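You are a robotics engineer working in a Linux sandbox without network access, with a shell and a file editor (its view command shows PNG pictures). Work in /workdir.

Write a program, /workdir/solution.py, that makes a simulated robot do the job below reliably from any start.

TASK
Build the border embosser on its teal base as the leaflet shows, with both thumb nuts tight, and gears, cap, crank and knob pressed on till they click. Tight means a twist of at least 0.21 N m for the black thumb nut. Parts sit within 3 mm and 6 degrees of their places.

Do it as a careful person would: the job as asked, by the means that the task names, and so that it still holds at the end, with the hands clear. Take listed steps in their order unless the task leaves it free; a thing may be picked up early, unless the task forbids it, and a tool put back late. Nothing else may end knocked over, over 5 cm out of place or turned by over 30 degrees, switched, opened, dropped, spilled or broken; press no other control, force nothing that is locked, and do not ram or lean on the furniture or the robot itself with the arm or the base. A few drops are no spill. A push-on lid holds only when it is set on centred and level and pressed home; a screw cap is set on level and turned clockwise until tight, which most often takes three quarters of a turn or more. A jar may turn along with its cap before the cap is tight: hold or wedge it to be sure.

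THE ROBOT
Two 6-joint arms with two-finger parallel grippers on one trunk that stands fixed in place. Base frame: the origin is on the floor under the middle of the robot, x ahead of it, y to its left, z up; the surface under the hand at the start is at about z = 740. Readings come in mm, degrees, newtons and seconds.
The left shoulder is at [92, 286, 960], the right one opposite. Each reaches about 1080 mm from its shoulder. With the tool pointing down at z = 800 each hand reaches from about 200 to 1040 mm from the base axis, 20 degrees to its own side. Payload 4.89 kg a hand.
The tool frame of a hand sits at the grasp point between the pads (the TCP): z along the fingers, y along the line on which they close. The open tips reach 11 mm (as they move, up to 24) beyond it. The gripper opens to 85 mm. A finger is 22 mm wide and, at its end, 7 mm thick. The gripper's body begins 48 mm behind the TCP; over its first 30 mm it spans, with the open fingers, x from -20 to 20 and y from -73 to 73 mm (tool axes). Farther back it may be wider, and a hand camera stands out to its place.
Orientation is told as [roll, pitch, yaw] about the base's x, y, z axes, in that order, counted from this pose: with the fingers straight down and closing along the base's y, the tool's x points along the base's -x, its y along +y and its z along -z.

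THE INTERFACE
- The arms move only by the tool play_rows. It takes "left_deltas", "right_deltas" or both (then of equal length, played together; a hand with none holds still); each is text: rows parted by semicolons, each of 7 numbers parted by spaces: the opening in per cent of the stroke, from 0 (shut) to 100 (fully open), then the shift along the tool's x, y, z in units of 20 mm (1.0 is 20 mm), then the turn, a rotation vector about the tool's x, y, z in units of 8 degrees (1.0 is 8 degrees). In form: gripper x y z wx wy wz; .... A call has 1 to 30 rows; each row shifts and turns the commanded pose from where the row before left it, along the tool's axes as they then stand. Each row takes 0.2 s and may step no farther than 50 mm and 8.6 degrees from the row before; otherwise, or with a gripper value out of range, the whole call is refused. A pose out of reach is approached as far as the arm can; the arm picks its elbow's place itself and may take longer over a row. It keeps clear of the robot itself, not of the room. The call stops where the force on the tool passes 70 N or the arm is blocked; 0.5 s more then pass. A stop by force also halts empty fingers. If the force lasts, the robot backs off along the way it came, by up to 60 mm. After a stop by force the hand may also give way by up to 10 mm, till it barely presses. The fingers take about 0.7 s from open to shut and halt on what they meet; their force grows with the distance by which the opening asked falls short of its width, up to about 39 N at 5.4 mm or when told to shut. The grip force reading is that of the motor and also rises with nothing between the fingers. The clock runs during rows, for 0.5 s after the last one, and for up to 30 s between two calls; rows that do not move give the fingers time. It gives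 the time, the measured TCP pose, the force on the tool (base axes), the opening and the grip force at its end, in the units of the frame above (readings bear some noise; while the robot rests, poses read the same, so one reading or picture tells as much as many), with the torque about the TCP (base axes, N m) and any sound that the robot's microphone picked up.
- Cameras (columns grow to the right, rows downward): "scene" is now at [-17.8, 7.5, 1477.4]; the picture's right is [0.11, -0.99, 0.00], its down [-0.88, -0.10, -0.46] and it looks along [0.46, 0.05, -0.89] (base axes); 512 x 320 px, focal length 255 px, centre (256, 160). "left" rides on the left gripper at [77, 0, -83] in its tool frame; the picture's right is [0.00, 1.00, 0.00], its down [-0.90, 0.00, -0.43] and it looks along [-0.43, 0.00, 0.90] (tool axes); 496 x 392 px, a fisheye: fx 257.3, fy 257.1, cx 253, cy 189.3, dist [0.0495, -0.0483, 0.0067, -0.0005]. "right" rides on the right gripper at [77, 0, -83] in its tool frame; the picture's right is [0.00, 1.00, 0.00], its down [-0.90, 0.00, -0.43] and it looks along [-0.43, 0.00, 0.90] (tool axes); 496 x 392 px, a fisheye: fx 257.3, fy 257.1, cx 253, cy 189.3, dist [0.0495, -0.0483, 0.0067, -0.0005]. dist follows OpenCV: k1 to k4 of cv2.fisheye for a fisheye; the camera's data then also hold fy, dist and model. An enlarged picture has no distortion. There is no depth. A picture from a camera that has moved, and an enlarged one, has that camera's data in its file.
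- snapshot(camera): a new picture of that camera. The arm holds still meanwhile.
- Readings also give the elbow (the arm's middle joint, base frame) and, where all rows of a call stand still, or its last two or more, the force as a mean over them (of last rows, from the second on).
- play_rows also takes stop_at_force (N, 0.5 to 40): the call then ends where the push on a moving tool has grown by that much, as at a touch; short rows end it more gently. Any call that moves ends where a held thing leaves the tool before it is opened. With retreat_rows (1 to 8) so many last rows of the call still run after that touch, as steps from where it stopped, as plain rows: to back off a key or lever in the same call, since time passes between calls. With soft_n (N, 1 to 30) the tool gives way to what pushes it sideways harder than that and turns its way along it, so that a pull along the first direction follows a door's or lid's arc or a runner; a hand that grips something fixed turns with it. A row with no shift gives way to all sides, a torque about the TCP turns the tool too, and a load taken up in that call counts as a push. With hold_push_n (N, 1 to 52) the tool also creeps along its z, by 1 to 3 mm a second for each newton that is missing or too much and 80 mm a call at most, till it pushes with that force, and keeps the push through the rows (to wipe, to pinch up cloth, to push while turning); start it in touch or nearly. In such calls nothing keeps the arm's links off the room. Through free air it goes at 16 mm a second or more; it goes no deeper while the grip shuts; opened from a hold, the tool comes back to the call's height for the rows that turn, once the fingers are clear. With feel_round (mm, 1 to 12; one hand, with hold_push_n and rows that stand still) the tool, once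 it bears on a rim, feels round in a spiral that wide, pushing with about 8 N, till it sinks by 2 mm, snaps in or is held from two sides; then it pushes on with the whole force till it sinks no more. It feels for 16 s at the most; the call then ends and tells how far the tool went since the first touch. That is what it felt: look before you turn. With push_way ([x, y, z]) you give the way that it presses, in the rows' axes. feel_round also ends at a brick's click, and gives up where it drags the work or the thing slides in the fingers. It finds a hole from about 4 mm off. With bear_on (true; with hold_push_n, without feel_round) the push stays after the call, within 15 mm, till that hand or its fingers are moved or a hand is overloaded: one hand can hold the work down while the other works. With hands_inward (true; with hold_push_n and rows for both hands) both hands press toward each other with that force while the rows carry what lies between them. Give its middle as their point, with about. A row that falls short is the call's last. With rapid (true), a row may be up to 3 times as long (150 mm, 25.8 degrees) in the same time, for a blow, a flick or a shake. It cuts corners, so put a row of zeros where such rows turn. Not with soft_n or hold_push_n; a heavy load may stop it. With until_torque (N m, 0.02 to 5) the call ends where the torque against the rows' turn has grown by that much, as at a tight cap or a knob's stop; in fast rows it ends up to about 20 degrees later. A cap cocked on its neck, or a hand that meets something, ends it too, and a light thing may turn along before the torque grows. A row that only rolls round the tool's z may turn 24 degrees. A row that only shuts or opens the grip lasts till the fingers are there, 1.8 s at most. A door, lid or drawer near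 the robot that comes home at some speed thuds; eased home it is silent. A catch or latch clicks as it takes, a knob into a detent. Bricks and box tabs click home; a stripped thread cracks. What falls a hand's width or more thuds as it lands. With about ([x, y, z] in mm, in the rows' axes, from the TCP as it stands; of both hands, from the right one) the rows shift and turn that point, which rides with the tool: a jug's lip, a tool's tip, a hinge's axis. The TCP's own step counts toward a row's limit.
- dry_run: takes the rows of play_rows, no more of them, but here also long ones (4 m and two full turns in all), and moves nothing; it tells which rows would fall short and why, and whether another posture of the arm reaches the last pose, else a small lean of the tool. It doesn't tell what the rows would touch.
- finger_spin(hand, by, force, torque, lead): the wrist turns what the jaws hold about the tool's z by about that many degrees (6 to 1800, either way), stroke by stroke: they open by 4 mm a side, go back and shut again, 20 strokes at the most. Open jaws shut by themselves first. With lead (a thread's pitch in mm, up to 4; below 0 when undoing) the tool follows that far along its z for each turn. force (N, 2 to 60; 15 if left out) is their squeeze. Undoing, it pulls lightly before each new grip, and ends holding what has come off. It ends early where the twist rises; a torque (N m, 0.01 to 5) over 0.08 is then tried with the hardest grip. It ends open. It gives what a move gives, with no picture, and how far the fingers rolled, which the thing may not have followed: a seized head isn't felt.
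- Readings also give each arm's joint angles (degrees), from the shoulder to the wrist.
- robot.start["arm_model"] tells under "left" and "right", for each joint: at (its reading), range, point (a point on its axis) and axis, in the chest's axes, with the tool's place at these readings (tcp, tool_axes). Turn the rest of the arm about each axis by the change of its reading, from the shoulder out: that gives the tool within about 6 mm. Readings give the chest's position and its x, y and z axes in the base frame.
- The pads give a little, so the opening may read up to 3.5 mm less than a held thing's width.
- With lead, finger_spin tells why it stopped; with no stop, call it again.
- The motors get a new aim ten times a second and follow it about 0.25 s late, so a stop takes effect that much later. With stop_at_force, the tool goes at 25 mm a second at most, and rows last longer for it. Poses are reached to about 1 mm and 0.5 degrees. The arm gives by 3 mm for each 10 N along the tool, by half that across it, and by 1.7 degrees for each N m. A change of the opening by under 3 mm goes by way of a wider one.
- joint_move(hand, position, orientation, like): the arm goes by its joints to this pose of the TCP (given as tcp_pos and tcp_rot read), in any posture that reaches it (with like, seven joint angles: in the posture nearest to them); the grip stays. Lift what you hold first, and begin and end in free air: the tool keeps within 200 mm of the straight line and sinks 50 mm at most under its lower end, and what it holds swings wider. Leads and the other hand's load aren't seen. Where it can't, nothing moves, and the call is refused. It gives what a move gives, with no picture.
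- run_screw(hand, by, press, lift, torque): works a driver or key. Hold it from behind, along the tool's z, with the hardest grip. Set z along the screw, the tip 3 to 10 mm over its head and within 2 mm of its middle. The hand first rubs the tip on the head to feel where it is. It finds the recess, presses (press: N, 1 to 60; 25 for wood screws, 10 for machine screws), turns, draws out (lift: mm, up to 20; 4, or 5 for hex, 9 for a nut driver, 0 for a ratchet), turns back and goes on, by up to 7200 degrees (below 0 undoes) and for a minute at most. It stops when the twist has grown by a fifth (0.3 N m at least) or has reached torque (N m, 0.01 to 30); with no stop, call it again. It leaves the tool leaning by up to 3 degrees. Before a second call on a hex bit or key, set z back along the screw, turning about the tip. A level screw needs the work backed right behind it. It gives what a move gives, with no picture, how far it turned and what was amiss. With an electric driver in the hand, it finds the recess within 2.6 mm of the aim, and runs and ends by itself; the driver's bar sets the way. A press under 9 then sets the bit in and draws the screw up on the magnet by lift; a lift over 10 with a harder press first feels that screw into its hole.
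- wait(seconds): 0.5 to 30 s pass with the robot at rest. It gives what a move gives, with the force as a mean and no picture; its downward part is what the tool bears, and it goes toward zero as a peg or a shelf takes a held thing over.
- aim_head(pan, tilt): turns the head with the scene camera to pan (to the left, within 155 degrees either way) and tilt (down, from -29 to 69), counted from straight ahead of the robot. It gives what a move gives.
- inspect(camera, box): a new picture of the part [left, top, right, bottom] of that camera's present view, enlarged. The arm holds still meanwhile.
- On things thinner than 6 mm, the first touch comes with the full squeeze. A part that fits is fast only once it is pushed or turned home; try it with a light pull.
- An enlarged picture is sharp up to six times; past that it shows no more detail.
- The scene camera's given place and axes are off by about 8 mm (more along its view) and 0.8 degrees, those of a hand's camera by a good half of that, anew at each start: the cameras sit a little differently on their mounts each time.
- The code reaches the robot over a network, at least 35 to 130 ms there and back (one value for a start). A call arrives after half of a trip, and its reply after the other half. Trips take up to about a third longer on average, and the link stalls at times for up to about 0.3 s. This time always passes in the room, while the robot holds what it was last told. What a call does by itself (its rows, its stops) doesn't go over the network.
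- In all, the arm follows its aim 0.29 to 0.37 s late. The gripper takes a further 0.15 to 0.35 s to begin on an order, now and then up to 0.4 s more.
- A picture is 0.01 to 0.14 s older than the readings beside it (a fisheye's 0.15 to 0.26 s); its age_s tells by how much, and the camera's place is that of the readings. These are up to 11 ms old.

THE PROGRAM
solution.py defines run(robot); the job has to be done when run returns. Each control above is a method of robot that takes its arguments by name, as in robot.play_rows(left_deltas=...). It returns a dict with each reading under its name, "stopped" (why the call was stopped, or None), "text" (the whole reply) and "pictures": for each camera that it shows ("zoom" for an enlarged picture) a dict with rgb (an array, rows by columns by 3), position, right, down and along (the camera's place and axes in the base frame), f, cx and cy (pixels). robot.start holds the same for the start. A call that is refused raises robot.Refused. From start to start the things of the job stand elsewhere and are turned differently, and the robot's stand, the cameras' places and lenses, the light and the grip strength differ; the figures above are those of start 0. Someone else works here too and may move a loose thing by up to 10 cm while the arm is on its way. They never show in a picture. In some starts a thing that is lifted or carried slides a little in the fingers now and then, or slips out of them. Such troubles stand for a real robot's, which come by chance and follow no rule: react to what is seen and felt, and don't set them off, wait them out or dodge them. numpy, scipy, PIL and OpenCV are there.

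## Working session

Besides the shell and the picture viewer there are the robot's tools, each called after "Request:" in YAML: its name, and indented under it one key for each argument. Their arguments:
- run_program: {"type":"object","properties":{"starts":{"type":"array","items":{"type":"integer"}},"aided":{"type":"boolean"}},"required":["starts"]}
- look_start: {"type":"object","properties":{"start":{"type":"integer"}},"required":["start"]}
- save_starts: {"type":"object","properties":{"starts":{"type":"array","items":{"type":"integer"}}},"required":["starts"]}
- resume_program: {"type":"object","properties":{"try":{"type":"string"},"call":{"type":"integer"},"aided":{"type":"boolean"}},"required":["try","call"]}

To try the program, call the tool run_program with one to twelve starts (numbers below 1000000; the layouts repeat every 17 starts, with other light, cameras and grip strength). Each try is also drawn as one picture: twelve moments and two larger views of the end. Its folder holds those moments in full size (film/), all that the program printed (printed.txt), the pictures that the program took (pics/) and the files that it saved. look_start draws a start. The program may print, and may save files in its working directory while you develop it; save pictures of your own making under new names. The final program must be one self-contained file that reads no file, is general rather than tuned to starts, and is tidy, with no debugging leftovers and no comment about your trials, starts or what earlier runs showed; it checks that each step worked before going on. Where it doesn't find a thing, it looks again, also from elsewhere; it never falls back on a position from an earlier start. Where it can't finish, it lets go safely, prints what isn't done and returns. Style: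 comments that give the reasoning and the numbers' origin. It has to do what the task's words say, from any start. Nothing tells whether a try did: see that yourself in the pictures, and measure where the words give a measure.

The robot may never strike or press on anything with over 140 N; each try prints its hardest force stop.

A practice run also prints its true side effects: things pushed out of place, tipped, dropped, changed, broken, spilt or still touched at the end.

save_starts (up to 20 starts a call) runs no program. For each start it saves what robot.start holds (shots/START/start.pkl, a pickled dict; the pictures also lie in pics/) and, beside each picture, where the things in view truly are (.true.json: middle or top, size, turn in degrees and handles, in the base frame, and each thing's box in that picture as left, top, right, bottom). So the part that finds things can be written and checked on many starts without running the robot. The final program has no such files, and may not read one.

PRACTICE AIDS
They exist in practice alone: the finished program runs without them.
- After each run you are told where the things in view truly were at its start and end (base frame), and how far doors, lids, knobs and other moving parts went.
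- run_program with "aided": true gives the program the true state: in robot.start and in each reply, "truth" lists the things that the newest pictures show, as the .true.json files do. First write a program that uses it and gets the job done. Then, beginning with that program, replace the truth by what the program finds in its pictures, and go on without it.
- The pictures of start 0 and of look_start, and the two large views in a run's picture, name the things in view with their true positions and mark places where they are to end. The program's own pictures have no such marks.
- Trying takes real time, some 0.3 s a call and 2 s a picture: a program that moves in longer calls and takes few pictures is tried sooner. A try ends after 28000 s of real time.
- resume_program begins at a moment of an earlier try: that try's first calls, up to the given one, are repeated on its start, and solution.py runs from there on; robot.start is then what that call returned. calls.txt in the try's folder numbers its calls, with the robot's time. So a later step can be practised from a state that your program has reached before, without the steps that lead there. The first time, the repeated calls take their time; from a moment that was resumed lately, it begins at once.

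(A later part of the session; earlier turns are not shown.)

```bash
cd /workdir && cat src/40_arm.py src/50_moves.py
```

```text
# ---------------------------------------------------------------------------------------------
# The arms
# ---------------------------------------------------------------------------------------------

DOWN = np.diag([-1.0, 1.0, -1.0])  # the tool's axes at roll, pitch and yaw 0
STROKE = 85.0
CAMERA = Pose(turn(-25.56 * Y) @ turn(90 * Z), (77, 0, -83))  # as given, in the tool's frame


def tool_axes(yaw, pitch=0.0, roll=0.0):
    return Rotation.from_euler("xyz", [roll, pitch, yaw], degrees=True).as_matrix() @ DOWN


def tool_yaw(tool):
    return Rotation.from_matrix(tool.R @ DOWN).as_euler("xyz", degrees=True)[2]


def tip_depth(width):
    """How far the tips reach beyond the TCP: they swing on 57 mm links, 11 mm when open."""
    return 24.2 - 57.15 + np.sqrt(57.15 ** 2 - (width / 2 - 6) ** 2)


def finger_bodies(tool, width):
    """The fingers, as far as they can block the hand camera's view."""
    tip, solids = tip_depth(width), []
    for side in (1, -1):
        for x, inner, outer, z0, z1 in ((11.5, -0.2, 7.5, -38, 0.3), (9, 0, 14, -38, -6),
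                                        (20, -1, 34, -75, -37)):
            y0, y1 = sorted(side * (width / 2 + y) for y in (inner, outer))
            solids.append(box(-x, x, y0, y1, tip + z0, tip + z1, outline=False))
    return [Body(Shape(solids), tool)]


def hand_balls(width, fine):
    """Balls (x, y, z, radius) in the tool's frame that cover the gripper at this opening."""
    tip, half = tip_depth(width), width / 2
    balls = [(0, 0, z, 39) for z in (-125, -150, -175)]
    balls += [(-42, 0, -94, 22), (-42, 0, -110, 22), (81, 0, -99, 23), (52, 0, -113, 10)]
    balls += [(0, y, z, 24) for y, z in ((0, -70), (20, -85), (-20, -85))]
    elbow = np.array([66 + 0.11 * width, -68 - 0.0025 * width ** 2])
    for side in (1, -1):
        knuckle = np.array([half + 16, tip - 52])
        for share in (0, 0.33, 0.66, 1):
            y, z = knuckle + share * (elbow - (10, 0) - knuckle)
            balls += [(x, side * y, z, 13) for x in (-8, 8)]
        balls += [(x, side * (half + 6), tip - 46, 8) for x in (-9, 9)]
        if not fine:
            balls += [(x, side * (half + 6), tip - z, 9) for x in (-4, 4) for z in (6, 18, 30)]
            continue
        for y in (1.5, 5.5):
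            rim = [(x, 1.5) for x in (-7, -3.5, 0, 3.5, 7)] + [(x, 2.6) for x in (-8.9, 8.9)]
            rim += [(x, z) for x in (-9.5, 9.5) for z in (5, 9, 13, 18, 23, 29, 35)]
            balls += [(x, side * (half + y), tip - z, 1.5) for x, z in rim]
        balls += [(x, side * (half + 3.5), tip - z, 3.5) for x in (-4, 4) for z in (6, 12, 19, 26, 33)]
        balls += [(x, side * (half + 10), tip - z, 3.7) for x in (-4.5, 0, 4.5)
                  for z in (10, 15, 21, 27, 34)]
    return np.array(balls, float)


def clearance(points, radii, bodies, enough=30.0):
    """For each row of balls, the least gap to any of the bodies, counted up to enough."""
    rows, flat = len(points), points.reshape(-1, 3)
    radii = np.broadcast_to(radii, points.shape[:2]).ravel()
    gaps = np.full(len(flat), enough)
    low, high = flat.min(0), flat.max(0)
    for body in bodies:
        corners = body.pose(body.shape.hull)
        lo, hi = corners.min(0) - enough, corners.max(0) + enough
        if (lo > high + radii.max()).any() or (hi < low - radii.max()).any():
            continue
        near = np.flatnonzero((np.maximum(lo - flat, flat - hi).max(1) < radii))
        if len(near):
            gap = body.shape.distance(body.pose.local(flat[near])) - radii[near]
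            gaps[near] = np.minimum(gaps[near], gap)
    return gaps.reshape(rows, -1).min(1)


def stacked(poses):
    return np.array([p.R for p in poses]), np.array([p.t for p in poses])


def placed(poses, points):
    R, t = stacked(poses)
    return np.einsum("nij,mj->nmi", R, points) + t[:, None]


def blend(a, b, step, angle, long_way=False):
    """Poses from a (left out) to b. Roll, pitch and yaw change evenly, so that the tool never
    tilts farther than at either end."""
    start, end = (Rotation.from_matrix(p.R @ DOWN).as_euler("xyz", degrees=True) for p in (a, b))
    change = wrap(end - start)
    if long_way:
        change[2] -= 360 * np.sign(change[2])
    n = max(1, int(np.ceil(max(np.linalg.norm(b.t - a.t) / step, abs(change).sum() / angle))))
    shares = np.arange(1, n + 1)[:, None] / n
    turns = Rotation.from_euler("xyz", start + shares * change, degrees=True).as_matrix() @ DOWN
    return [Pose(R, t) for R, t in zip(turns, a.t + shares * (b.t - a.t))]


class Arm:
    # Links, from the robot's arm model: upper arm, forearm, the wrist's offset to the side,
    # its second link, and from there to the TCP.
    UPPER, FORE, SIDE, WRIST, TOOL = 425.0, 392.2, 134.0, 100.0, 242.0

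    def __init__(self, robot, side):
        self.robot, self.side, self.sign = robot, side, 1 if side == "left" else -1
        self.reply = robot.start
        self.root = (np.array(robot.start["chest position"])
                     + robot.start["arm_model"][side]["point"][0])
        self.other = None
        self.aim = None  # the commanded place of the TCP, if it is known
        self.opening = STROKE
        self.load = None  # the part in the hand, in the tool's frame
        self.grasp = None  # how it was meant to be held
        self.clicked = False
        self.kit = Pose()  # the kit's frame in this arm's readings
        self.lean = np.eye(3)  # the readings' error in orientation
        self.mount = np.zeros(6)  # the error of the camera's mount: shift and turn
        self.bias = np.zeros(3)  # the TCP as it reads, less where the camera's data put it
        self.gain = np.ones(3)  # takes out the camera's colour cast

    def reading(self, name):
        return np.array(self.reply[f"{self.side}_{name}"], float)

    @property
    def raw_pose(self):
        roll, pitch, yaw = self.reading("tcp_rot")
        return Pose(tool_axes(yaw, pitch, roll), self.reading("tcp_pos"))

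    @property
    def pose(self):
        raw = self.raw_pose
        return self.kit.inverse() @ Pose(self.lean @ raw.R, raw.t)

    @property
    def aimed_at(self):
        """Where the next rows count from. The hand stops at random some 0.5 mm from its aim, so
        the aim is kept track of, and drawn only part of the way to where the hand is."""
        at = self.pose.t
        if self.aim is None or np.linalg.norm(self.aim - at) > 3:
            return at
        return at + 0.7 * (self.aim - at)

    @property
    def home(self):
        """Where it waits while the other arm works: high above its own side."""
        return self.kit.inverse() @ Pose(DOWN, self.root + (390, self.sign * 20, 200))

    @property
    def width(self):
        return float(self.reading("width"))

    @property
    def force(self):
        return self.reading("contact_force") @ self.kit.R

    def posture(self, poses):
        """For each tool pose: whether the arm takes it well within its joints' ranges, the
        wrist's roll, and balls that cover the links."""
        R, t = stacked(poses)
        root, z = self.kit.local(self.root), R[:, :, 2]
        wrist = t - self.TOOL * z - root
        far = np.maximum(np.hypot(wrist[:, 0], wrist[:, 1]), self.SIDE + 1)
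        swing = np.arctan2(wrist[:, 1], wrist[:, 0]) + self.sign * np.arcsin(self.SIDE / far)
        out = np.stack([np.cos(swing), np.sin(swing), 0 * swing], 1)
        across = np.cross(Z, out)
        link = np.cross(z, across)
        bend = np.linalg.norm(link, axis=1)
        link = unit(link)
        end = wrist - self.WRIST * link
        r, h = (end * out).sum(1), end[:, 2]
        cosine = (r * r + h * h - self.UPPER ** 2 - self.FORE ** 2) / (2 * self.UPPER * self.FORE)
        fold = np.arccos(np.clip(cosine, -1, 1))
        lift = np.arctan2(r, h) - np.arctan2(self.FORE * np.sin(fold),
                                             self.UPPER + self.FORE * cosine)
        pitch = np.degrees(lift + fold + np.arctan2(link[:, 2], (link * out).sum(1)))
        roll = np.degrees(np.arctan2((R[:, :, 0] * np.cross(z, link)).sum(1),
                                     -(R[:, :, 0] * link).sum(1)))
        # The ranges of the arm model, less a margin; near bend 0 the wrist would whirl round.
        fine = ((np.degrees(fold) > 15) & (np.degrees(fold) < 157) & (np.degrees(lift) > -85)
                & (pitch > -55) & (pitch < 260) & (abs(roll) < 168) & (bend > 0.4) & (r > 60))
        elbow = self.UPPER * (np.sin(lift)[:, None] * out + np.cos(lift)[:, None] * Z)
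        inward = -self.sign * across
        first = end - (self.SIDE - 7) * inward
        balls = [(0 * out, 70), (70 * inward, 65), (elbow + 20 * inward, 60)]
        balls += [(s * elbow + 138 * inward, 60 + 6 * abs(2 * s - 1)) for s in np.linspace(0, 1, 7)]
        balls += [(elbow + 7 * inward + s * (first - elbow - 7 * inward), 48)
                  for s in np.linspace(0, 1, 8)]
        balls += [(first + 60 * inward, 46), (end, 46), (end - 20 * link, 44),
                  (wrist - 50 * link, 44), (wrist, 46), (wrist - 20 * z, 44), (wrist + 40 * z, 41)]
        return (fine, roll, np.stack([b[0] for b in balls], 1) + root,
                np.array([b[1] for b in balls], float))

    def balls(self, poses, width, fine=False):
        """Whether each pose is in reach, the wrist's roll, and balls for the links and hand."""
        ok, roll, links, radii = self.posture(poses)
        hand = hand_balls(width, fine)
        return (ok, roll, np.concatenate([links, placed(poses, hand[:, :3])], 1),
                np.concatenate([radii, hand[:, 3]]))

    def reachable(self, poses):
        """Whether each pose is in reach and clear of the other arm and of the head's pillar."""
        ok, roll, points, radii = self.balls(poses, 60)
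        _, _, others, other_radii = self.other.balls([self.other.home], 60)
        pillar = self.kit.local([(-70, 0, z) for z in range(700, 1551, 60)])
        others = np.concatenate([others[0], pillar])
        other_radii = np.concatenate([other_radii, np.full(len(pillar), 75)])
        squares = ((points ** 2).sum(2)[..., None] - 2 * points @ others.T + (others ** 2).sum(1))
        gaps = np.sqrt(np.maximum(squares, 0)) - radii[:, None] - other_radii
        # The hand must also keep off its own arm's shoulder and upper arm (the first ten balls).
        own = (np.linalg.norm(points[:, 20:, None] - points[:, None, :10], axis=3)
               - radii[20:, None] - radii[:10])
        return ok & (gaps.min((1, 2)) > 15) & (own.min((1, 2)) > 5), roll

    def call(self, control, **arguments):
        try:
            reply = getattr(self.robot, control)(**arguments)
        except self.robot.Refused as refusal:
            raise Trouble(f"{control} was refused: {refusal}") from None
        self.reply = self.other.reply = reply
        self.aim = None
        heard = [line for line in reply["text"].splitlines() if line.startswith("heard")]
        self.clicked |= any("snap" in line or "click" in line for line in heard)
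        if heard: note("    ", heard)
        return reply

    def play(self, path, opening=None, rest=0, **options):
        """Plays the poses as rows, then rest rows that stand still. Gives why it stopped."""
        if opening is not None:
            self.opening = opening
        grip = 100 * np.clip(self.opening / STROKE, 0, 1)
        rows, at = [], Pose(self.pose.R, self.aimed_at)
        for pose in path:
            step = at.inverse() @ pose
            rows.append([grip, *step.t / 20, *turn_vector(step.R) / 8])
            at = pose
        rows += [[grip, 0, 0, 0, 0, 0, 0]] * rest
        aim = at.t if path else self.aim
        for first in range(0, len(rows), 30):
            text = "; ".join(" ".join(f"{v:.5f}" for v in row) for row in rows[first:first + 30])
            stopped = self.call("play_rows", **{f"{self.side}_deltas": text}, **options)["stopped"]
            if stopped:
                return stopped
        if not options.keys() & {"hold_push_n", "soft_n"}:
            self.aim = aim
        return None

    def line(self, goal, opening=None, rest=0, step=45, **options):
        return self.play(blend(self.pose, goal, step, 8.4), opening, rest, **options)

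    def set_fingers(self, opening):
        self.play([], opening, rest=1)
        self.play([], rest=1)

    def camera_pose(self, picture, raw):
        """Where the hand camera truly was, in the kit's frame."""
        tool = self.lean @ raw.R
        axes = tool @ turn(self.mount[3:]) @ raw.R.T @ given_axes(picture)
        tcp = picture["position"] - raw.R @ CAMERA.t + self.bias
        return self.kit.inverse() @ Pose(axes, tcp + tool @ (CAMERA.t + self.mount[:3]))

    def aimed(self, target, R, distance, off_axis=(0, 0)):
        """The tool's pose from which the camera sees target at these angles right and down."""
        way = CAMERA.R @ unit([*np.tan(np.radians(off_axis)), 1])
        return Pose(R, target - R @ (CAMERA.t + self.mount[:3] + distance * way))

    def look(self, target, size):
        """An enlarged picture, about size mm wide at the target."""
        lens = self.robot.start["pictures"][self.side]
        x, y, z = (self.pose @ CAMERA.shifted(self.mount[:3])).local(target)
        off = np.arctan2(np.hypot(x, y), z)
        middle = (lens["cx"], lens["cy"]) + lens["f"] * off * unit([x, y])
        limit = np.array(lens["rgb"].shape[1::-1])
        half = np.clip(lens["f"] * np.arctan(size / 2 / np.linalg.norm([x, y, z])), 30, 150)
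        middle = np.clip(middle, 40, limit - 40)
        lo, hi = np.maximum(middle - half, 0), np.minimum(middle + half, limit)
        picture = self.robot.inspect(camera=self.side, box=[*map(float, lo), *map(float, hi)])
        picture, raw = picture["pictures"]["zoom"], self.raw_pose
        view = View(picture, self.camera_pose(picture, raw), self.gain,
                    finger_bodies(self.pose, self.width))
        view.picture, view.raw, view.side, view.width = picture, raw, self.side, self.width
        return view


# ---------------------------------------------------------------------------------------------
# Getting about
# ---------------------------------------------------------------------------------------------

def gaps_along(arm, poses, width, bodies, load=None, fine=False, enough=30.0):
    """The least gap at each pose between the bodies and the arm with its load."""
    _, _, points, radii = arm.balls(poses, width, fine)
    if load:
        # Leave room below the load, in case it slides down in the fingers.
        skin = placed(poses, load.pose(load.shape.skin))
        points = np.concatenate([points, skin, skin - 10 * Z], 1)
        radii = np.concatenate([radii, np.zeros(2 * skin.shape[1])])
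    return clearance(points, radii, bodies, enough)


def find_path(arm, goal, width, bodies):
    """A clear way: straight if it can be, else over the top, else by way of the open room above
    the arm's half of the board. Near its ends it may be as tight as they are."""
    start, load = arm.pose, arm.load
    ends = gaps_along(arm, [start, goal], width, bodies, load)

    def raised(pose, z):
        return pose.shifted(max(z - pose.t[2], 0) * Z)

    def upright(pose, z):
        return Pose(tool_axes(tool_yaw(pose)), raised(pose, z).t)

    routes = [[]] + [[raised(start, z), raised(goal, z)] for z in (100, 130, 165, 210, 270, 350)]
    for x, y, z in ((-70, 90, 270), (-60, 250, 300), (-150, 0, 300), (30, 330, 380)):
        hub = Pose(DOWN, (x, arm.sign * y, z))
        routes += [[hub], [raised(start, z), hub, raised(goal, z)],
                   [raised(start, z - 80), upright(start, z), hub, upright(goal, z),
                    raised(goal, z - 80)]]
    for route, long_way in itertools.product(routes, (False, True)):
        stops = [start, *route, goal]
        legs = [(a, b) for a, b in zip(stops, stops[1:])
                if np.linalg.norm(a.t - b.t) + np.linalg.norm(a.R - b.R) > 1e-3]
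        if not legs:
            return []
        most = np.argmax([np.linalg.norm(a.R - b.R) for a, b in legs])
        path, dense = ([p for k, leg in enumerate(legs)
                        for p in blend(*leg, step, 8.4, long_way and k == most)] for step in (45, 15))
        ok, roll = arm.reachable([start] + dense)
        ok[:np.argmax(ok)] = ok.any()
        if not ok.all() or abs(np.diff(roll)).max() > 60:
            continue
        places = stacked(dense)[1]
        needed = np.minimum.reduce([np.full(len(dense), 18.0)] + [
            gap - 1 + 0.05 * np.linalg.norm(places - end.t, axis=1)
            for gap, end in zip(ends, (start, goal))])
        if (gaps_along(arm, dense, width, bodies, load) >= needed).all():
            return path
    return None


def travel(arm, goal, bodies, opening=None, rest=3):
    """Goes there by a clear way. Three rows of rest let the arm stand still for a picture."""
    width = max(arm.width, opening or 0)
    path = find_path(arm, goal, width, bodies)
    if path is None:
        raise Trouble(f"the {arm.side} hand has no clear way")
    stopped = arm.play(path, opening, rest)
    if stopped or np.linalg.norm(arm.pose.t - goal.t) > 10:
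        raise Trouble(f"the {arm.side} hand did not get there: {stopped}")


def park(arm, bodies):
    if np.linalg.norm(arm.pose.t - arm.home.t) > 20:
        travel(arm, arm.home, bodies, rest=0)


def head_view(robot, picture, frame=None):
    pose = Pose(given_axes(picture), picture["position"])
    return View(picture, frame.inverse() @ pose if frame else pose)


def locate_kit(robot, arms):
    """Finds the kit roughly with the head camera; looks round if it is not in sight."""
    picture = robot.start["pictures"]["scene"]
    for pan, tilt in ((0, 55), (25, 50), (-25, 50), (0, 40), (None, None)):
        # The table's top is at about z = 740, and the arms reach from 200 to 1040 mm ahead.
        kit, match = find_base(head_view(robot, picture), np.array([600, 0, 740 + BASE_TOP]),
                               560, 5, range(-180, 180, 4))
        if match > 0.45:
            for arm in arms:
                arm.kit = kit
            return
        if pan is None:
            raise Trouble("the teal base is not in sight")
        arms[0].call("aim_head", pan=pan, tilt=tilt)
        picture = robot.snapshot(camera="scene")["pictures"]["scene"]


# Before the parts are found, keep above the tallest one, a roller that stands on the board.
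UNKNOWN_PARTS = Body(Shape([box(*TABLE, 0, 124)], step=100))


def match_marks(view):
    """Moves the view's camera till the base's marks fit. Gives their edges, if most are found."""
    points, tangents = BASE_MARKS
    hidden = view.blockers[0].hides(view.eye, points)
    shifts = square_of_shifts(50, 2)
    shift = shifts[edge_support(view, points[~hidden], tangents[~hidden], shifts, 4.0).sum(1).argmax()]
    view.pose = view.pose.shifted(view.pose.R[:, :2] @ -shift * view.pixel_size(BASE_TOP * Z))
    for reach in (10, 7, 5, 3, 2):
        found, normals, contrast = view.find_edges(points, tangents, reach)
        contrast[hidden] = 0
        step = pose_step([(view, reach, points, found, normals, contrast)], BASE_TOP * Z,
                         springs([20] * 3, [5] * 3))
        view.pose = step.inverse() @ view.pose
    miss = abs(((view.project(points) - found) * normals).sum(1))
    use = (miss < 1) & (contrast > 4)
    return (points[use], found[use], normals[use]) if use.mean() > 0.6 else None


def solve_calibration(arm, shots):
    """Sets the arm's kit frame and errors to what fits all shots. Gives the typical miss (px)."""
    arm.bias = np.mean([v.raw.t + v.raw.R @ CAMERA.t - v.picture["position"] for v, _ in shots], 0)
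    # The unknowns and their spreads: the kit's place and yaw, the readings' lean, the mount.
    prior = np.r_[arm.kit.t, arm.kit.yaw, np.zeros(9)]
    spread = np.array([20, 20, 10, 3, 0.15, 0.15, 0.15, 5, 5, 6, 0.5, 0.5, 0.5])

    def errors(x):
        arm.kit, arm.lean, arm.mount = Pose(turn(x[3] * Z), x[:3]), turn(x[4:7]), x[7:]
        rows = [(x - prior) / spread]
        for view, (points, found, normals) in shots:
            view.pose = arm.camera_pose(view.picture, view.raw)
            # The points of one view share its pose's noise, so each counts for little.
            rows.append(0.5 * ((view.project(points) - found) * normals).sum(1))
        return np.concatenate(rows)

    fit = least_squares(errors, prior, loss="soft_l1", f_scale=0.5, x_scale=spread)
    return np.median(abs(errors(fit.x)[len(prior):])) / 0.5


def colour_gain(views):
    """The factors that give the board round the base the colour WOOD."""
    wood = []
    for view in views:
        spots = view.on_level(view.grid(4), BOARD_TOP)
        wood.append(view.rgb[::4, ::4][within(spots, BOARD, 8) & ~within(spots, (-170, 75, -115, 115))])
    return WOOD / np.median(np.concatenate(wood), 0)


def calibrate(arm):
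    """Finds the kit's frame and the errors of the arm's camera from views of the base's top.
    The views differ in turn, tilt, distance and place in the picture, for each of these tells
    one pair of errors apart. Where one is out of reach, the tool leans farther forward."""
    bodies = FIXTURES + [UNKNOWN_PARTS]
    middle, inward, shots = np.array([-6, 0, BASE_TOP]), -arm.sign, []
    for yaw, pitch, distance, off_axis in (
            (0, 15, 380, (0, -10)), (0, 0, 400, (30 * inward, -10)), (0, -25, 285, (0, -8)),
            (0, 0, 400, (-30 * inward, -10)), (85 * inward, 0, 245, (0, -10)),
            (150 * inward, 10, 300, (0, -8)), (-80 * inward, 0, 300, (0, -15))):
        for forward, share in ((0, 1), (10, 0.9), (20, 0.9), (30, 0.9), (40, 0.9)):
            goal = arm.aimed(middle, turn(-forward * Y) @ tool_axes(yaw, pitch),
                             max(share * distance, 245), off_axis)
            if find_path(arm, goal, STROKE, bodies) is not None:
                break
        else:
            continue
        travel(arm, goal, bodies, opening=STROKE)
        view = arm.look(middle, 215 if shots else 330)
        if not shots:
            shift, match = find_base(view, middle, 200, 2, range(-6, 7, 2))
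            if match < 0.4:
                continue
            view.pose = shift.inverse() @ view.pose
        edges = match_marks(view)
        if edges:
            shots.append((view, edges))
            miss = solve_calibration(arm, shots)
    # A good calibration fits to 0.2 px.
    turns = [wrap(view.raw.yaw - shots[0][0].raw.yaw) for view, _ in shots]
    if len(shots) < 4 or miss > 0.5 or np.ptp(turns) < 70:
        raise Trouble(f"the {arm.side} camera could not be calibrated on the base")
    arm.gain = colour_gain([view for view, _ in shots])
    note("calibrated", arm.side, len(shots), miss, arm.kit.t, turn_vector(arm.lean), arm.mount)


def go_and_look(arm, target, size, distance, yaw, bodies, asides):
    """A picture of the target with the hand turned to about this yaw, from one of these angles
    aside (0 is from straight above). Gives None if the arm has no such view."""
    for forward, by, farther, aside in itertools.product(
            (0, 20, -20), (0, 60, -60, 120, -120), (1, 1.3), asides):
        R = turn(forward * Y) @ tool_axes(yaw + by, 10)
        goal = arm.aimed(target, R, distance * farther, (aside, 0 if aside else -15))
        eye, top = goal(CAMERA.t), (target + 8 * Z)[None]
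        if (arm.reachable([goal])[0][0] and gaps_along(arm, [goal], STROKE, bodies)[0] > 15
                and not any(b.hides(eye, top)[0] and b.shape.distance(b.pose.local(top))[0] > 10
                            for b in bodies)
                and find_path(arm, goal, STROKE, bodies) is not None):
            travel(arm, goal, bodies, opening=STROKE)
            return arm.look(target, size)
    return None


def view_pair(arm, target, size, distance, yaw, bodies):
    """Pictures from above and from aside, which together tell heights and tilts."""
    views = [go_and_look(arm, target, size, distance, yaw, bodies, asides)
             for asides in ((0,), (28 * arm.sign, -28 * arm.sign))]
    return [view for view in views if view]
```

View /workdir/tmp/s.png

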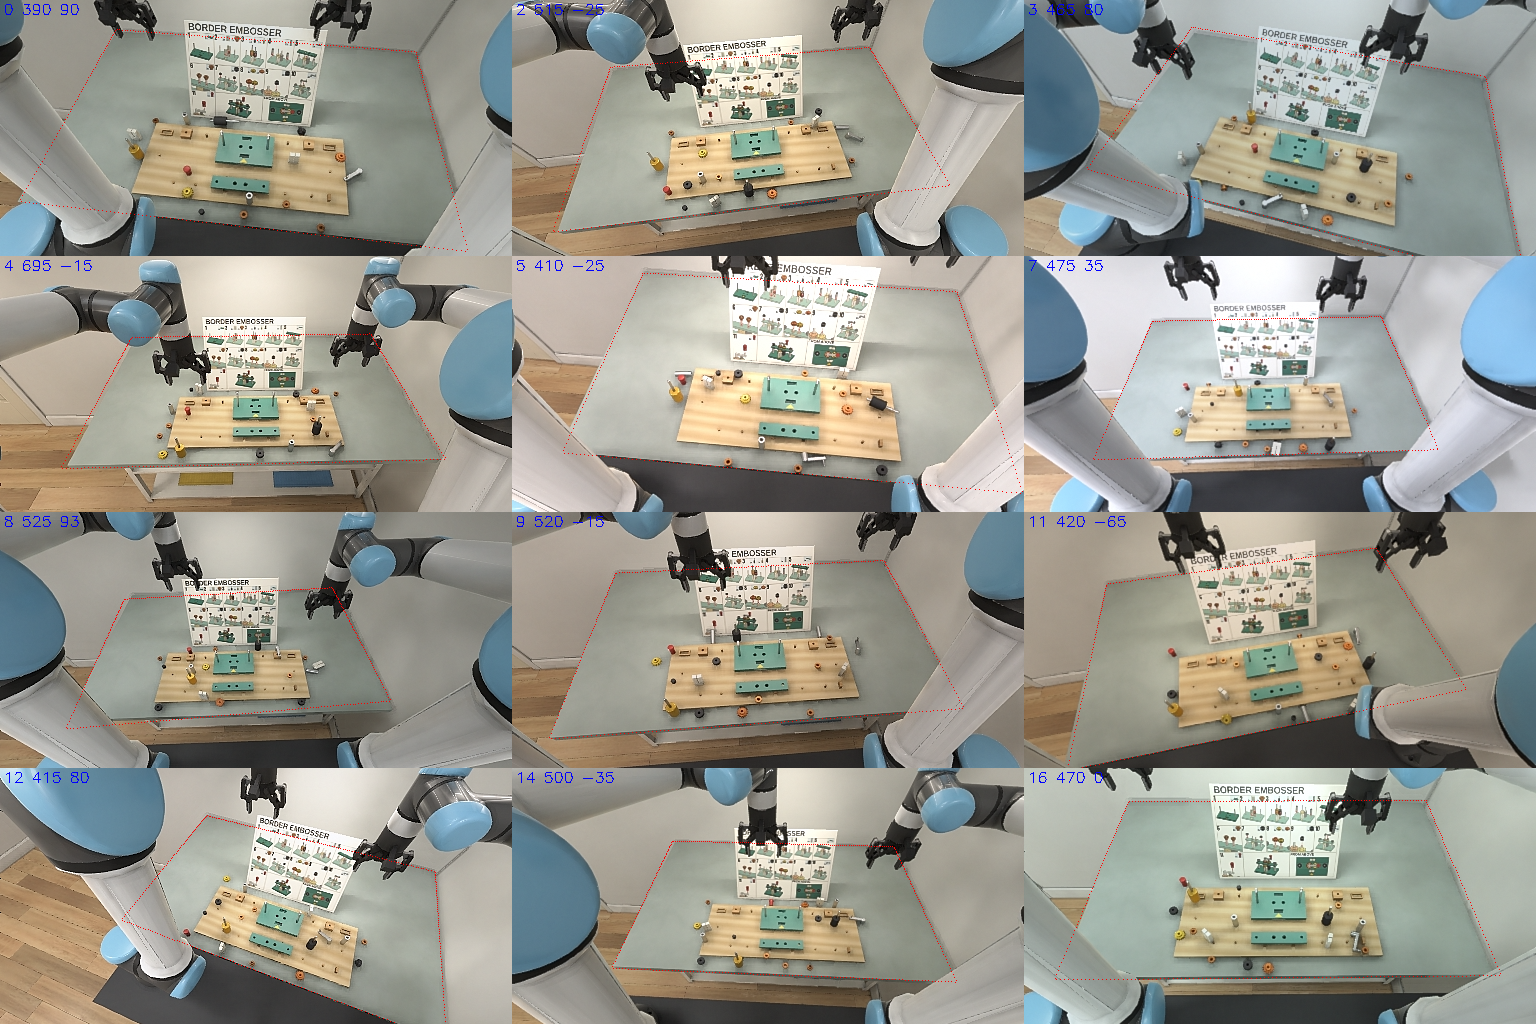

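```bash
cd /workdir && cat src/15_kinds.py src/60_grasps.py src/65_seats.py
```

```text
class Kind:
    """A sort of part. Its origin is the middle of its underside as it sits in the embosser.

    rests: the tilts from upright (about y, or a rotation vector) in which it lies on a level,
        in the order in which they are preferred for laying it down.
    leans: further tilts that it may have against an edge or on another part.
    grips: where the pads can hold it: the axis along which they close (None if it is round
        there), its width, and two corners of the area midway between the faces that they meet.
    period: the turn about z after which it looks the same; 0 if it is round.
    """

    def __init__(self, name, shape, rests, leans, grips, period=0, reversible=False):
        self.name, self.shape, self.grips = name, shape, grips
        self.period, self.reversible = period, reversible
        self.rests, self.leans = ([turn(a if np.ndim(a) else a * Y) for a in tilts]
                                  for tilts in (rests, leans))
        self.colour = next((c for c in shape.colours if c != "steel"), "steel")
        areas = np.where(shape.round, np.pi * shape.r ** 2, 4 * shape.half[:, :2].prod(1))
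        self.balance = np.average(shape.mid, 0, areas * shape.half[:, 2])

    @cached_property
    def orientations(self):
        """Each rest and lean at enough turns about the vertical that no edge is 3 mm off."""
        found = []
        for R in self.rests + self.leans:
            sweep = self.shape.reach * (1 if self.period else np.hypot(*R[:2, 2]))
            span = 180 if self.reversible or self.period == 180 and abs(R[2, 2]) > 0.99 else 360
            steps = max(1, round(np.radians(span) * min(sweep, max(32, 0.6 * sweep)) / 5.5))
            found += [turn(span * k / steps * Z) @ R for k in range(steps)]
        return found


def round_grip(width, z0, z1):
    return None, width, (0, 0, z0), (0, 0, z1)


def end_grip(length, half):
    return Z, length, (-half, -half, length / 2), (half, half, length / 2)


def roller(name, colour, length):
    shape = Shape([cone(0, 13, 3.87), cone(13, 58, 15.55, colour=colour), cone(58, length, 3.87)],
                  [(0.7, 3.8), (13.7, 15.3), (57.6, 15.3), (58, 3.87), (length - 1.1, 3.8)], "steel")
    return Kind(name, shape, (90, 0), (78, 103),
                [round_grip(7.7, 59, length - 1), round_grip(31.1, 14, 57)])


def gear(colour):
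    # The solid reaches to the teeth's tips; the rings follow their roots, the hub and the bore.
    shape = Shape([cone(1.5, 8.5, 17.6, outline=False), cone(0, 10, 14.2, outline=False),
                   cone(10, 16, 8.82)],
                  [(0, 14.2), (10, 14.2), (10, 8.9), (15.9, 8.85), (15.7, 4.2), (0, 5.3)], colour)
    return Kind(f"{colour} gear", shape, (0, 90, 147, 180), (18, 36, 60, 165),
                [round_grip(17.6, 10, 16), round_grip(34.6, 2, 8), end_grip(16, 6)])


BUSH = Kind("bush", Shape(
    [cone(0, 9, 5.85), cone(9, 15, 10.42)],
    [(0, 4.3), (0.3, 5.6), (9, 5.85), (9.3, 10.4), (15.05, 10.2), (15.05, 5.43)], "bronze"),
    (0, 63, 90, 180), (20, 42, 120, 155),
    [round_grip(20.8, 9, 15), round_grip(11.7, 1, 9), end_grip(15, 3.5)])
GUIDE = Kind("guide", Shape(
    [box(-14.87, 14.87, -5.9, 5.9, 0, 16), box(-14.87, -1.23, -5.9, 5.9, 16, 48.6),
     box(1.23, 14.87, -5.9, 5.9, 16, 48.6)], (), "white"),
    (0, 90 * X, 90, 180), (76 * X, 104 * X),
    [(Y, 11.9, (-14, 0, 1), (14, 0, 48)), (X, 29.8, (0, -5, 1), (0, 5, 48)),
     (Z, 48.6, (-14, -5, 24.3), (14, 5, 24.3))], 180)
BRASS_ROLLER = roller("brass roller", "brass", 111)
BLACK_ROLLER = roller("black roller", "black", 102)
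SPACER = Kind("spacer", Shape(
    [cone(0, 52, 8.85)], [(0, 8.72), (0, 5.41), (52, 8.72), (52, 5.41)], "steel"),
    (0, 90), (70, 110), [round_grip(17.7, 1, 51), end_grip(52, 6)], reversible=True)
BRIDGE = Kind("bridge", Shape(
    [box(-19, 19, -86, 86, 0, 10)],
    [(10, r, 0, side * y) for r, y in ((6.17, SHAFT_Y), (4.54, POST_Y)) for side in (1, -1)], "teal"),
    (0,), (), [(X, 38, (0, -14, 0.5), (0, 14, 9.5))], 360)
NUT = Kind("thumb nut", Shape(
    [cone(0, 6, 7.9), cone(6, 18.2, 14.2)],
    [(0, 7.8), (0, 5.3), (6, 7.9), (6.7, 14.1), (17.6, 14), (18.25, 4.25)], "black"),
    (0, 44, 90, 180), (20, 68, 120, 158), [round_grip(28.3, 6.5, 17.8), end_grip(18.2, 5)])
ORANGE_GEAR, YELLOW_GEAR = gear("orange"), gear("yellow")
CAP = Kind("cap", Shape(
    [cone(0, 10.8, 7.93), cone(10.8, 12, 7.9, 6.8, outline=False)],
    [(0, 7.87), (0, 4.6), (10.7, 7.95)], "black"),
    (0, 90, 180), (35, 65, 130), [round_grip(15.8, 0.5, 11), end_grip(12, 4.5)])
PIN_X = 52.0
CRANK = Kind("crank", Shape(
    [cone(0, 25, 8.87), box(7, 58.5, -5.92, 5.92, 18.3, 25), cone(25, 41, 2.95, x=PIN_X)],
    [(0, 8.87), (0, 5.3), (25, 8.87), (25, 2.95, PIN_X, 0), (40.6, 2.7, PIN_X, 0)], "steel"),
    (20, 0, turn_vector(turn(3 * Y) @ turn(90 * X)), turn_vector(turn(3 * Y) @ turn(-90 * X)), 162),
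    (8, 33), [round_grip(17.7, 1, 24), (Y, 11.9, (12, 0, 18.5), (56, 0, 24.5)), end_grip(25, 6),
              (X, 67.4, (24.8, -5, 18.5), (24.8, 5, 24.5))], 360)
KNOB = Kind("knob", Shape(
    [cone(0, 18, 8.9), cone(18, 22.5, 8.9, 10.3), cone(22.5, 29, 10.3, 10.95),
     cone(29, 32.3, 10.9, 10, outline=False), cone(32.3, 34.6, 10, 6.8, outline=False)],
    [(0, 8.85), (0, 4)], "red", bulge=(29.3, 5.6, 5.35)),
    (0, 86, 180), (25, 60, 110), [round_grip(21.9, 25, 31), round_grip(17.8, 1, 17)])
KINDS = [BUSH, GUIDE, BRASS_ROLLER, BLACK_ROLLER, SPACER, BRIDGE, NUT, ORANGE_GEAR, YELLOW_GEAR,
         CAP, CRANK, KNOB]


# ---------------------------------------------------------------------------------------------
# Choosing grasps
# ---------------------------------------------------------------------------------------------

class Grasp:
    """The tool's pose in a part's frame, and how poorly it holds there."""

    def __init__(self, tool, grip):
        self.tool, self.grip, self.width = tool, grip, grip[1]
        self.slant = round(angle_between(tool.axis, -Z))
        self.cost = 0.0

    def contact(self, face):
        """The points of the grip's face that lie under the pads (22 by 37 mm)."""
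        x, _, z = self.tool.local(face).T
        z -= tip_depth(self.width)
        return face[(abs(x) < 10) & (z < -0.4) & (z > -36)]


def spread(lo, hi, step):
    return np.linspace(lo, hi, 1 + int(np.ceil((hi - lo) / step)))


def face_of(grip, steps=(2, 2, 1)):
    return np.array(list(itertools.product(*map(spread, grip[2], grip[3], steps))))


def extent(points):
    return np.linalg.norm(np.ptp(points, axis=0)) if len(points) else 0.0


@cache
def grasps(kind):
    """The ways to hold a part. The longer the line on which it meets the pads, the less it can
    swivel between them."""
    found = {}
    for grip in kind.grips:
        closing, width, lo, hi = grip
        face, spots = face_of(grip), face_of(grip, (14, 14, np.clip((hi[2] - lo[2]) / 7, 1.5, 9)))
        if closing is not None:
            ways = [closing, -closing]
        else:
            ways = [turn(a * Z) @ Y for a in (range(0, 360, 30) if kind.period else [0])]
        hand, down = hand_balls(width + 1.4, True), -X if closing is Z else -Z
        for way, angle in itertools.product(ways, range(-165, 181, 15)):
            if closing is Z and not kind.period and angle:
                continue
            R = turn(angle * way) @ np.column_stack([np.cross(way, down), way, down])
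            choices = ((0.5, 2, 4, 7), (0, -4, 4)) if angle % 180 else ((1.5, 2.5, 3.5), (0,))
            for spot, depth, off in itertools.product(spots, *choices):
                grasp = Grasp(Pose(R, spot + R @ (off, 0, depth - tip_depth(width))), grip)
                under = grasp.contact(face)
                if extent(under) < 2.9:
                    continue
                lever = np.linalg.norm((under.mean(0) - kind.balance)[:2])
                grasp.cost = 6 / min(extent(under), 30) + 0.03 * lever + 0.03 * abs(off)
                key = (width, angle, *way, *np.round(grasp.tool.t / (0.1 * kind.shape.reach + 0.5 if angle % 180 else 1)))
                if ((key not in found or grasp.cost < found[key].cost) and
                        (kind.shape.distance(grasp.tool(hand[:, :3])) - hand[:, 3]).min() > 0.25):
                    found[key] = grasp
    return list(found.values())


def alike(kind, pose):
    """The poses in which the part fills the same room."""
    R = pose.R
    if not kind.period and 3 < pose.tilt < 177:
        level = unit(np.cross(Z, pose.axis))
        R = np.column_stack([np.cross(level, pose.axis), level, pose.axis])
    poses = [Pose(R @ turn(a * Z), pose.t) for a in range(0, 360, kind.period or 15)]
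    if kind.reversible:
        poses += [p @ Pose(turn(180 * Y), kind.shape.height * Z) for p in poses]
    return poses


def backed(tool, by):
    return tool.shifted(-by * tool.axis)


LEVELS = FIXTURES[:3]
HOVER = 70.0  # from this far back the hand camera has the grasp in the middle of its picture
RELEASE_PLAY = 3.0


def gap_costs(gaps, least, weight):
    return np.where(gaps < least, np.inf, weight / np.maximum(gaps, least))


def first_costs(options, poses, play, bodies):
    """For each grasp and pose of the part, what the tool's tilt and the room at its tips cost."""
    R, t = stacked([grasp.tool for grasp in options])
    turns, places = stacked(poses)
    up = np.einsum("pi,gij->gpj", turns[:, 2], R)
    # The tool should point down, and its two fingers should reach equally far down.
    costs = (np.degrees(np.arccos(np.clip(-up[..., 2], -1, 1))) / 40) ** 2 + 4 * abs(up[..., 1])
    costs[costs > 3.5] = np.inf
    g, p = np.nonzero(np.isfinite(costs))
    if len(g):
        widths = np.array([grasp.width for grasp in options])
        tips = np.stack([np.stack([x + 0 * widths, side * (widths / 2 + play + 3.5), tip_depth(widths) - 4], 1)
                         for x in (-7, 7) for side in (1, -1)], 1)
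        tips = np.einsum("gij,gkj->gki", R, tips) + t[:, None]
        tips = np.einsum("nij,nkj->nki", turns[p], tips[g]) + places[p, None]
        costs[g, p] += gap_costs(clearance(tips, 3.5, bodies, 12), 0.7, 1.0)
    return costs


def hand_costs(arm, tools, costs, width, play, bodies, rise):
    """Adds what it costs to have the whole hand at these poses, where it comes or goes along its
    fingers, open by play on each side, and plumb by rise while shut. Infinite if it cannot."""
    costs = costs.copy()
    open_way = [lambda t, by=by: backed(t, by) for by in (0, 8, 20, 40, HOVER)]
    shut_way = [lambda t, by=by: t.shifted(by * Z) for by in spread(0, rise, 20)]
    live = np.flatnonzero(np.isfinite(costs))
    if not len(live):
        return costs
    ok, roll = arm.reachable([move(tools[k]) for k in live
                              for move in (open_way[0], open_way[-1], shut_way[-1])])
    costs[live] += np.where(ok.reshape(-1, 3).all(1), 0.4 * (roll[::3] / 120) ** 2, np.inf)
    for group, least, weight in ((LEVELS, 0.5, 0.2), ([b for b in bodies if b not in LEVELS], 0.8, 2.5)):
        live = np.flatnonzero(np.isfinite(costs))
        if len(live):
            gaps = np.min([gaps_along(arm, [move(tools[k]) for k in live for move in way], opening,
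                                      group, fine=True, enough=12).reshape(len(live), -1).min(1)
                           for way, opening in ((open_way, width + 2 * play), (shut_way, width))], 0)
            costs[live] += gap_costs(gaps, least, weight)
    return costs


class Plan:
    """An arm takes the part, in one of its alike poses, with the fingers open by play a side."""

    def __init__(self, arm, part, grasp, start, play, cost):
        self.arm, self.part, self.grasp = arm, part, grasp
        self.start, self.play, self.cost = start, play, cost
        self.direct = False


def best_end(arm, grasp, ends, bodies, rise, costs=None):
    """Of the ends, the one where a part so held is best let go, and what that costs."""
    if costs is None:
        costs = first_costs([grasp], ends, RELEASE_PLAY, bodies)[0]
    costs = hand_costs(arm, [end @ grasp.tool for end in ends], costs, grasp.width, RELEASE_PLAY,
                       bodies, rise)
    return ends[costs.argmin()], costs.min()


def plan_move(arm, part, options, ends, bodies, rise=20):
    """The cheapest plan to bring the part to one of the ends with one of the grasps, or None."""
    starts, best = alike(part.kind, part.pose), None
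    giving = first_costs(options, ends, RELEASE_PLAY, bodies)
    # The wider the fingers open round the part, the less a wrong guess of its place matters.
    for play, narrow in ((5, 0), (2.5, 0.7)):
        taking = first_costs(options, starts, play, bodies) + narrow
        least = taking.min(1) + giving.min(1) + [grasp.cost for grasp in options]
        tried, since = Counter(), 0
        for k in np.argsort(least):
            grasp, limit = options[k], best.cost if best else np.inf
            # The first costs leave out at least 0.45 for the gaps round the hand.
            if least[k] + 0.45 >= limit or since > 8:
                break
            # Grasps that differ only in depth mostly fail alike.
            family = (grasp.width, grasp.tool.R.tobytes())
            tried[family] += 1
            if tried[family] > 4:
                continue
            since += best is not None
            take = hand_costs(arm, [p @ grasp.tool for p in starts], taking[k], grasp.width, play, bodies, 20)
            if np.isfinite(take.min()):
                cost = grasp.cost + take.min() + best_end(arm, grasp, ends, bodies, rise, giving[k])[1]
                if cost < limit:
                    best = Plan(arm, part, grasp, starts[take.argmin()], play, cost)
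    return best


def free_spots(arm, near, bodies, count=3):
    """Roomy places on the arm's half of the board, or on the table, not far from near."""
    spots = np.array([(x, arm.sign * y, 0.0) for x in range(-150, 51, 20) for y in range(60, 461, 20)])
    spots[:, 2] = ground(spots)
    spots = spots[(within(spots, BOARD, 30) | ~within(spots, BOARD, -45)) & ~within(spots, BASE, -45)]
    room = clearance((spots + 8 * Z)[:, None], 0, [b for b in bodies if b not in LEVELS], 70)
    worth = np.where(room > 25, room - 0.05 * np.linalg.norm(spots - near, axis=1), -np.inf)
    chosen = []
    while len(chosen) < count and np.isfinite(worth.max()):
        chosen.append(spots[worth.argmax()])
        worth[np.linalg.norm(spots - chosen[-1], axis=1) < 70] = -np.inf
    return chosen


def rest_poses(kind, rest, spots):
    """The ways to lay a part on one of the spots in this rest. If the fingertips land first, it
    drops the last 2 mm."""
    spins = (0, 180) if kind.period != 360 and abs(rest[2, 2]) < 0.99 else (0,)
    return [resting(kind, turn(yaw * Z) @ rest @ turn(spin * Z), spot, spot[2] + 2).pose
            for spot in spots for yaw in range(0, 360, 30) for spin in spins]


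def best_rest(arm, kind, grasp, spots, bodies):
    """Where a part so held is best laid down, or None. One that is left lying will next be
    taken with the hand leaning toward its top, so there has to be room for that."""
    for rest in kind.rests:
        ends = rest_poses(kind, rest, spots)
        costs = first_costs([grasp], ends, RELEASE_PLAY, bodies)[0]
        if 25 < ends[0].tilt < 170:
            later = [backed(Pose(turn(heading(end.axis) * Z) @ tool_axes(0, 50), end(kind.shape.centre)), by)
                     for end in ends for by in (25, 90)]
            gaps = gaps_along(arm, later, STROKE, [b for b in bodies if b not in LEVELS])
            costs += 5 * (1 - arm.reachable(later)[0] * gaps.clip(0) / 30).reshape(-1, 2).max(1)
        end, cost = best_end(arm, grasp, ends, bodies, 20, costs)
        if np.isfinite(cost):
            return end
    return None


# ---------------------------------------------------------------------------------------------
# The leaflet
# ---------------------------------------------------------------------------------------------

class Seat:
    """Where a part belongs.

    gates: the heights above that place at which it has to find a hole or a rod, each with the
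        kind of part that the rod belongs to if that can stand askew.
    width: of the grip by which it is put there, if that matters.
    slant: the most that the hand may lean then.
    top: for a part that clicks: how wide the fingers are and how high above the part's underside
        they bear, if they have to press it from above.
    """

    def __init__(self, name, kind, place, gates, yaw=0, width=None, slant=0, top=None):
        self.name, self.kind, self.pose = name, kind, Pose(turn(yaw * Z), place)
        self.gates = [gate if isinstance(gate, tuple) else (gate, None) for gate in gates]
        self.entry = self.gates[0][0]
        self.width, self.slant, self.top = width, slant, top

    @property
    def ends(self):
        """A little high: a part drops the last bit by itself if the fingertips land first."""
        return [pose.shifted(1.5 * Z) for pose in alike(self.kind, self.pose) if pose.tilt < 90]

    @property
    def grasps(self):
        return [g for g in grasps(self.kind) if g.slant <= self.slant and self.width in (None, g.width)]


# The heights follow from the parts' sizes. Holes and slots in the base are 9 deep; a spacer adds
# 52, the bridge 10, a bush's flange 6, a gear 16 and the crank's hub 25.
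BRASS_TOP, BLACK_TOP = 19 + BRASS_ROLLER.shape.height, 19 + BLACK_ROLLER.shape.height
LEFT, RIGHT = SHAFT_Y, -SHAFT_Y
SEATS = [
    Seat("left bush in the base", BUSH, (0, LEFT, 18), [9]),
    Seat("right bush in the base", BUSH, (0, RIGHT, 18), [9]),
    Seat("far guide", GUIDE, (SLOT_X, 0, 18), [9], yaw=90),
    Seat("near guide", GUIDE, (-SLOT_X, 0, 18), [9], yaw=90),
    Seat("brass roller", BRASS_ROLLER, (0, LEFT, 19), [14], slant=60),
    Seat("black roller", BLACK_ROLLER, (0, RIGHT, 19), [14], slant=60),
    Seat("left spacer", SPACER, (0, POST_Y, 27), [POST_TOP - 27]),
    Seat("right spacer", SPACER, (0, -POST_Y, 27), [POST_TOP - 27]),
    Seat("bridge", BRIDGE, (0, 0, 79),
         [(BRASS_TOP - 79, BRASS_ROLLER), (BLACK_TOP - 79, BLACK_ROLLER), POST_TOP - 79]),
    Seat("left bush in the bridge", BUSH, (0, LEFT, 80), [(BRASS_TOP - 80, BRASS_ROLLER), 9]),
    Seat("right bush in the bridge", BUSH, (0, RIGHT, 80), [(BLACK_TOP - 80, BLACK_ROLLER), 9]),
    Seat("left thumb nut", NUT, (0, POST_Y, 89), [POST_TOP - 89]),
    Seat("right thumb nut", NUT, (0, -POST_Y, 89), [POST_TOP - 89]),
    Seat("orange gear", ORANGE_GEAR, (0, LEFT, 95.5), [BRASS_TOP - 95.5], width=17.6, top=(21, 10)),
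    Seat("yellow gear", YELLOW_GEAR, (0, RIGHT, 95.5), [BLACK_TOP - 95.5], width=17.6, top=(21, 10)),
    Seat("cap", CAP, (0, RIGHT, 112.5), [BLACK_TOP - 112.5], top=(0, 12)),
    Seat("crank", CRANK, (0, LEFT, 111), [BRASS_TOP - 111], yaw=-90, width=17.7, top=(0, 25)),
    Seat("knob", KNOB, (0, LEFT - PIN_X, 136), [(16, CRANK)], top=(0, 34.6))]
```

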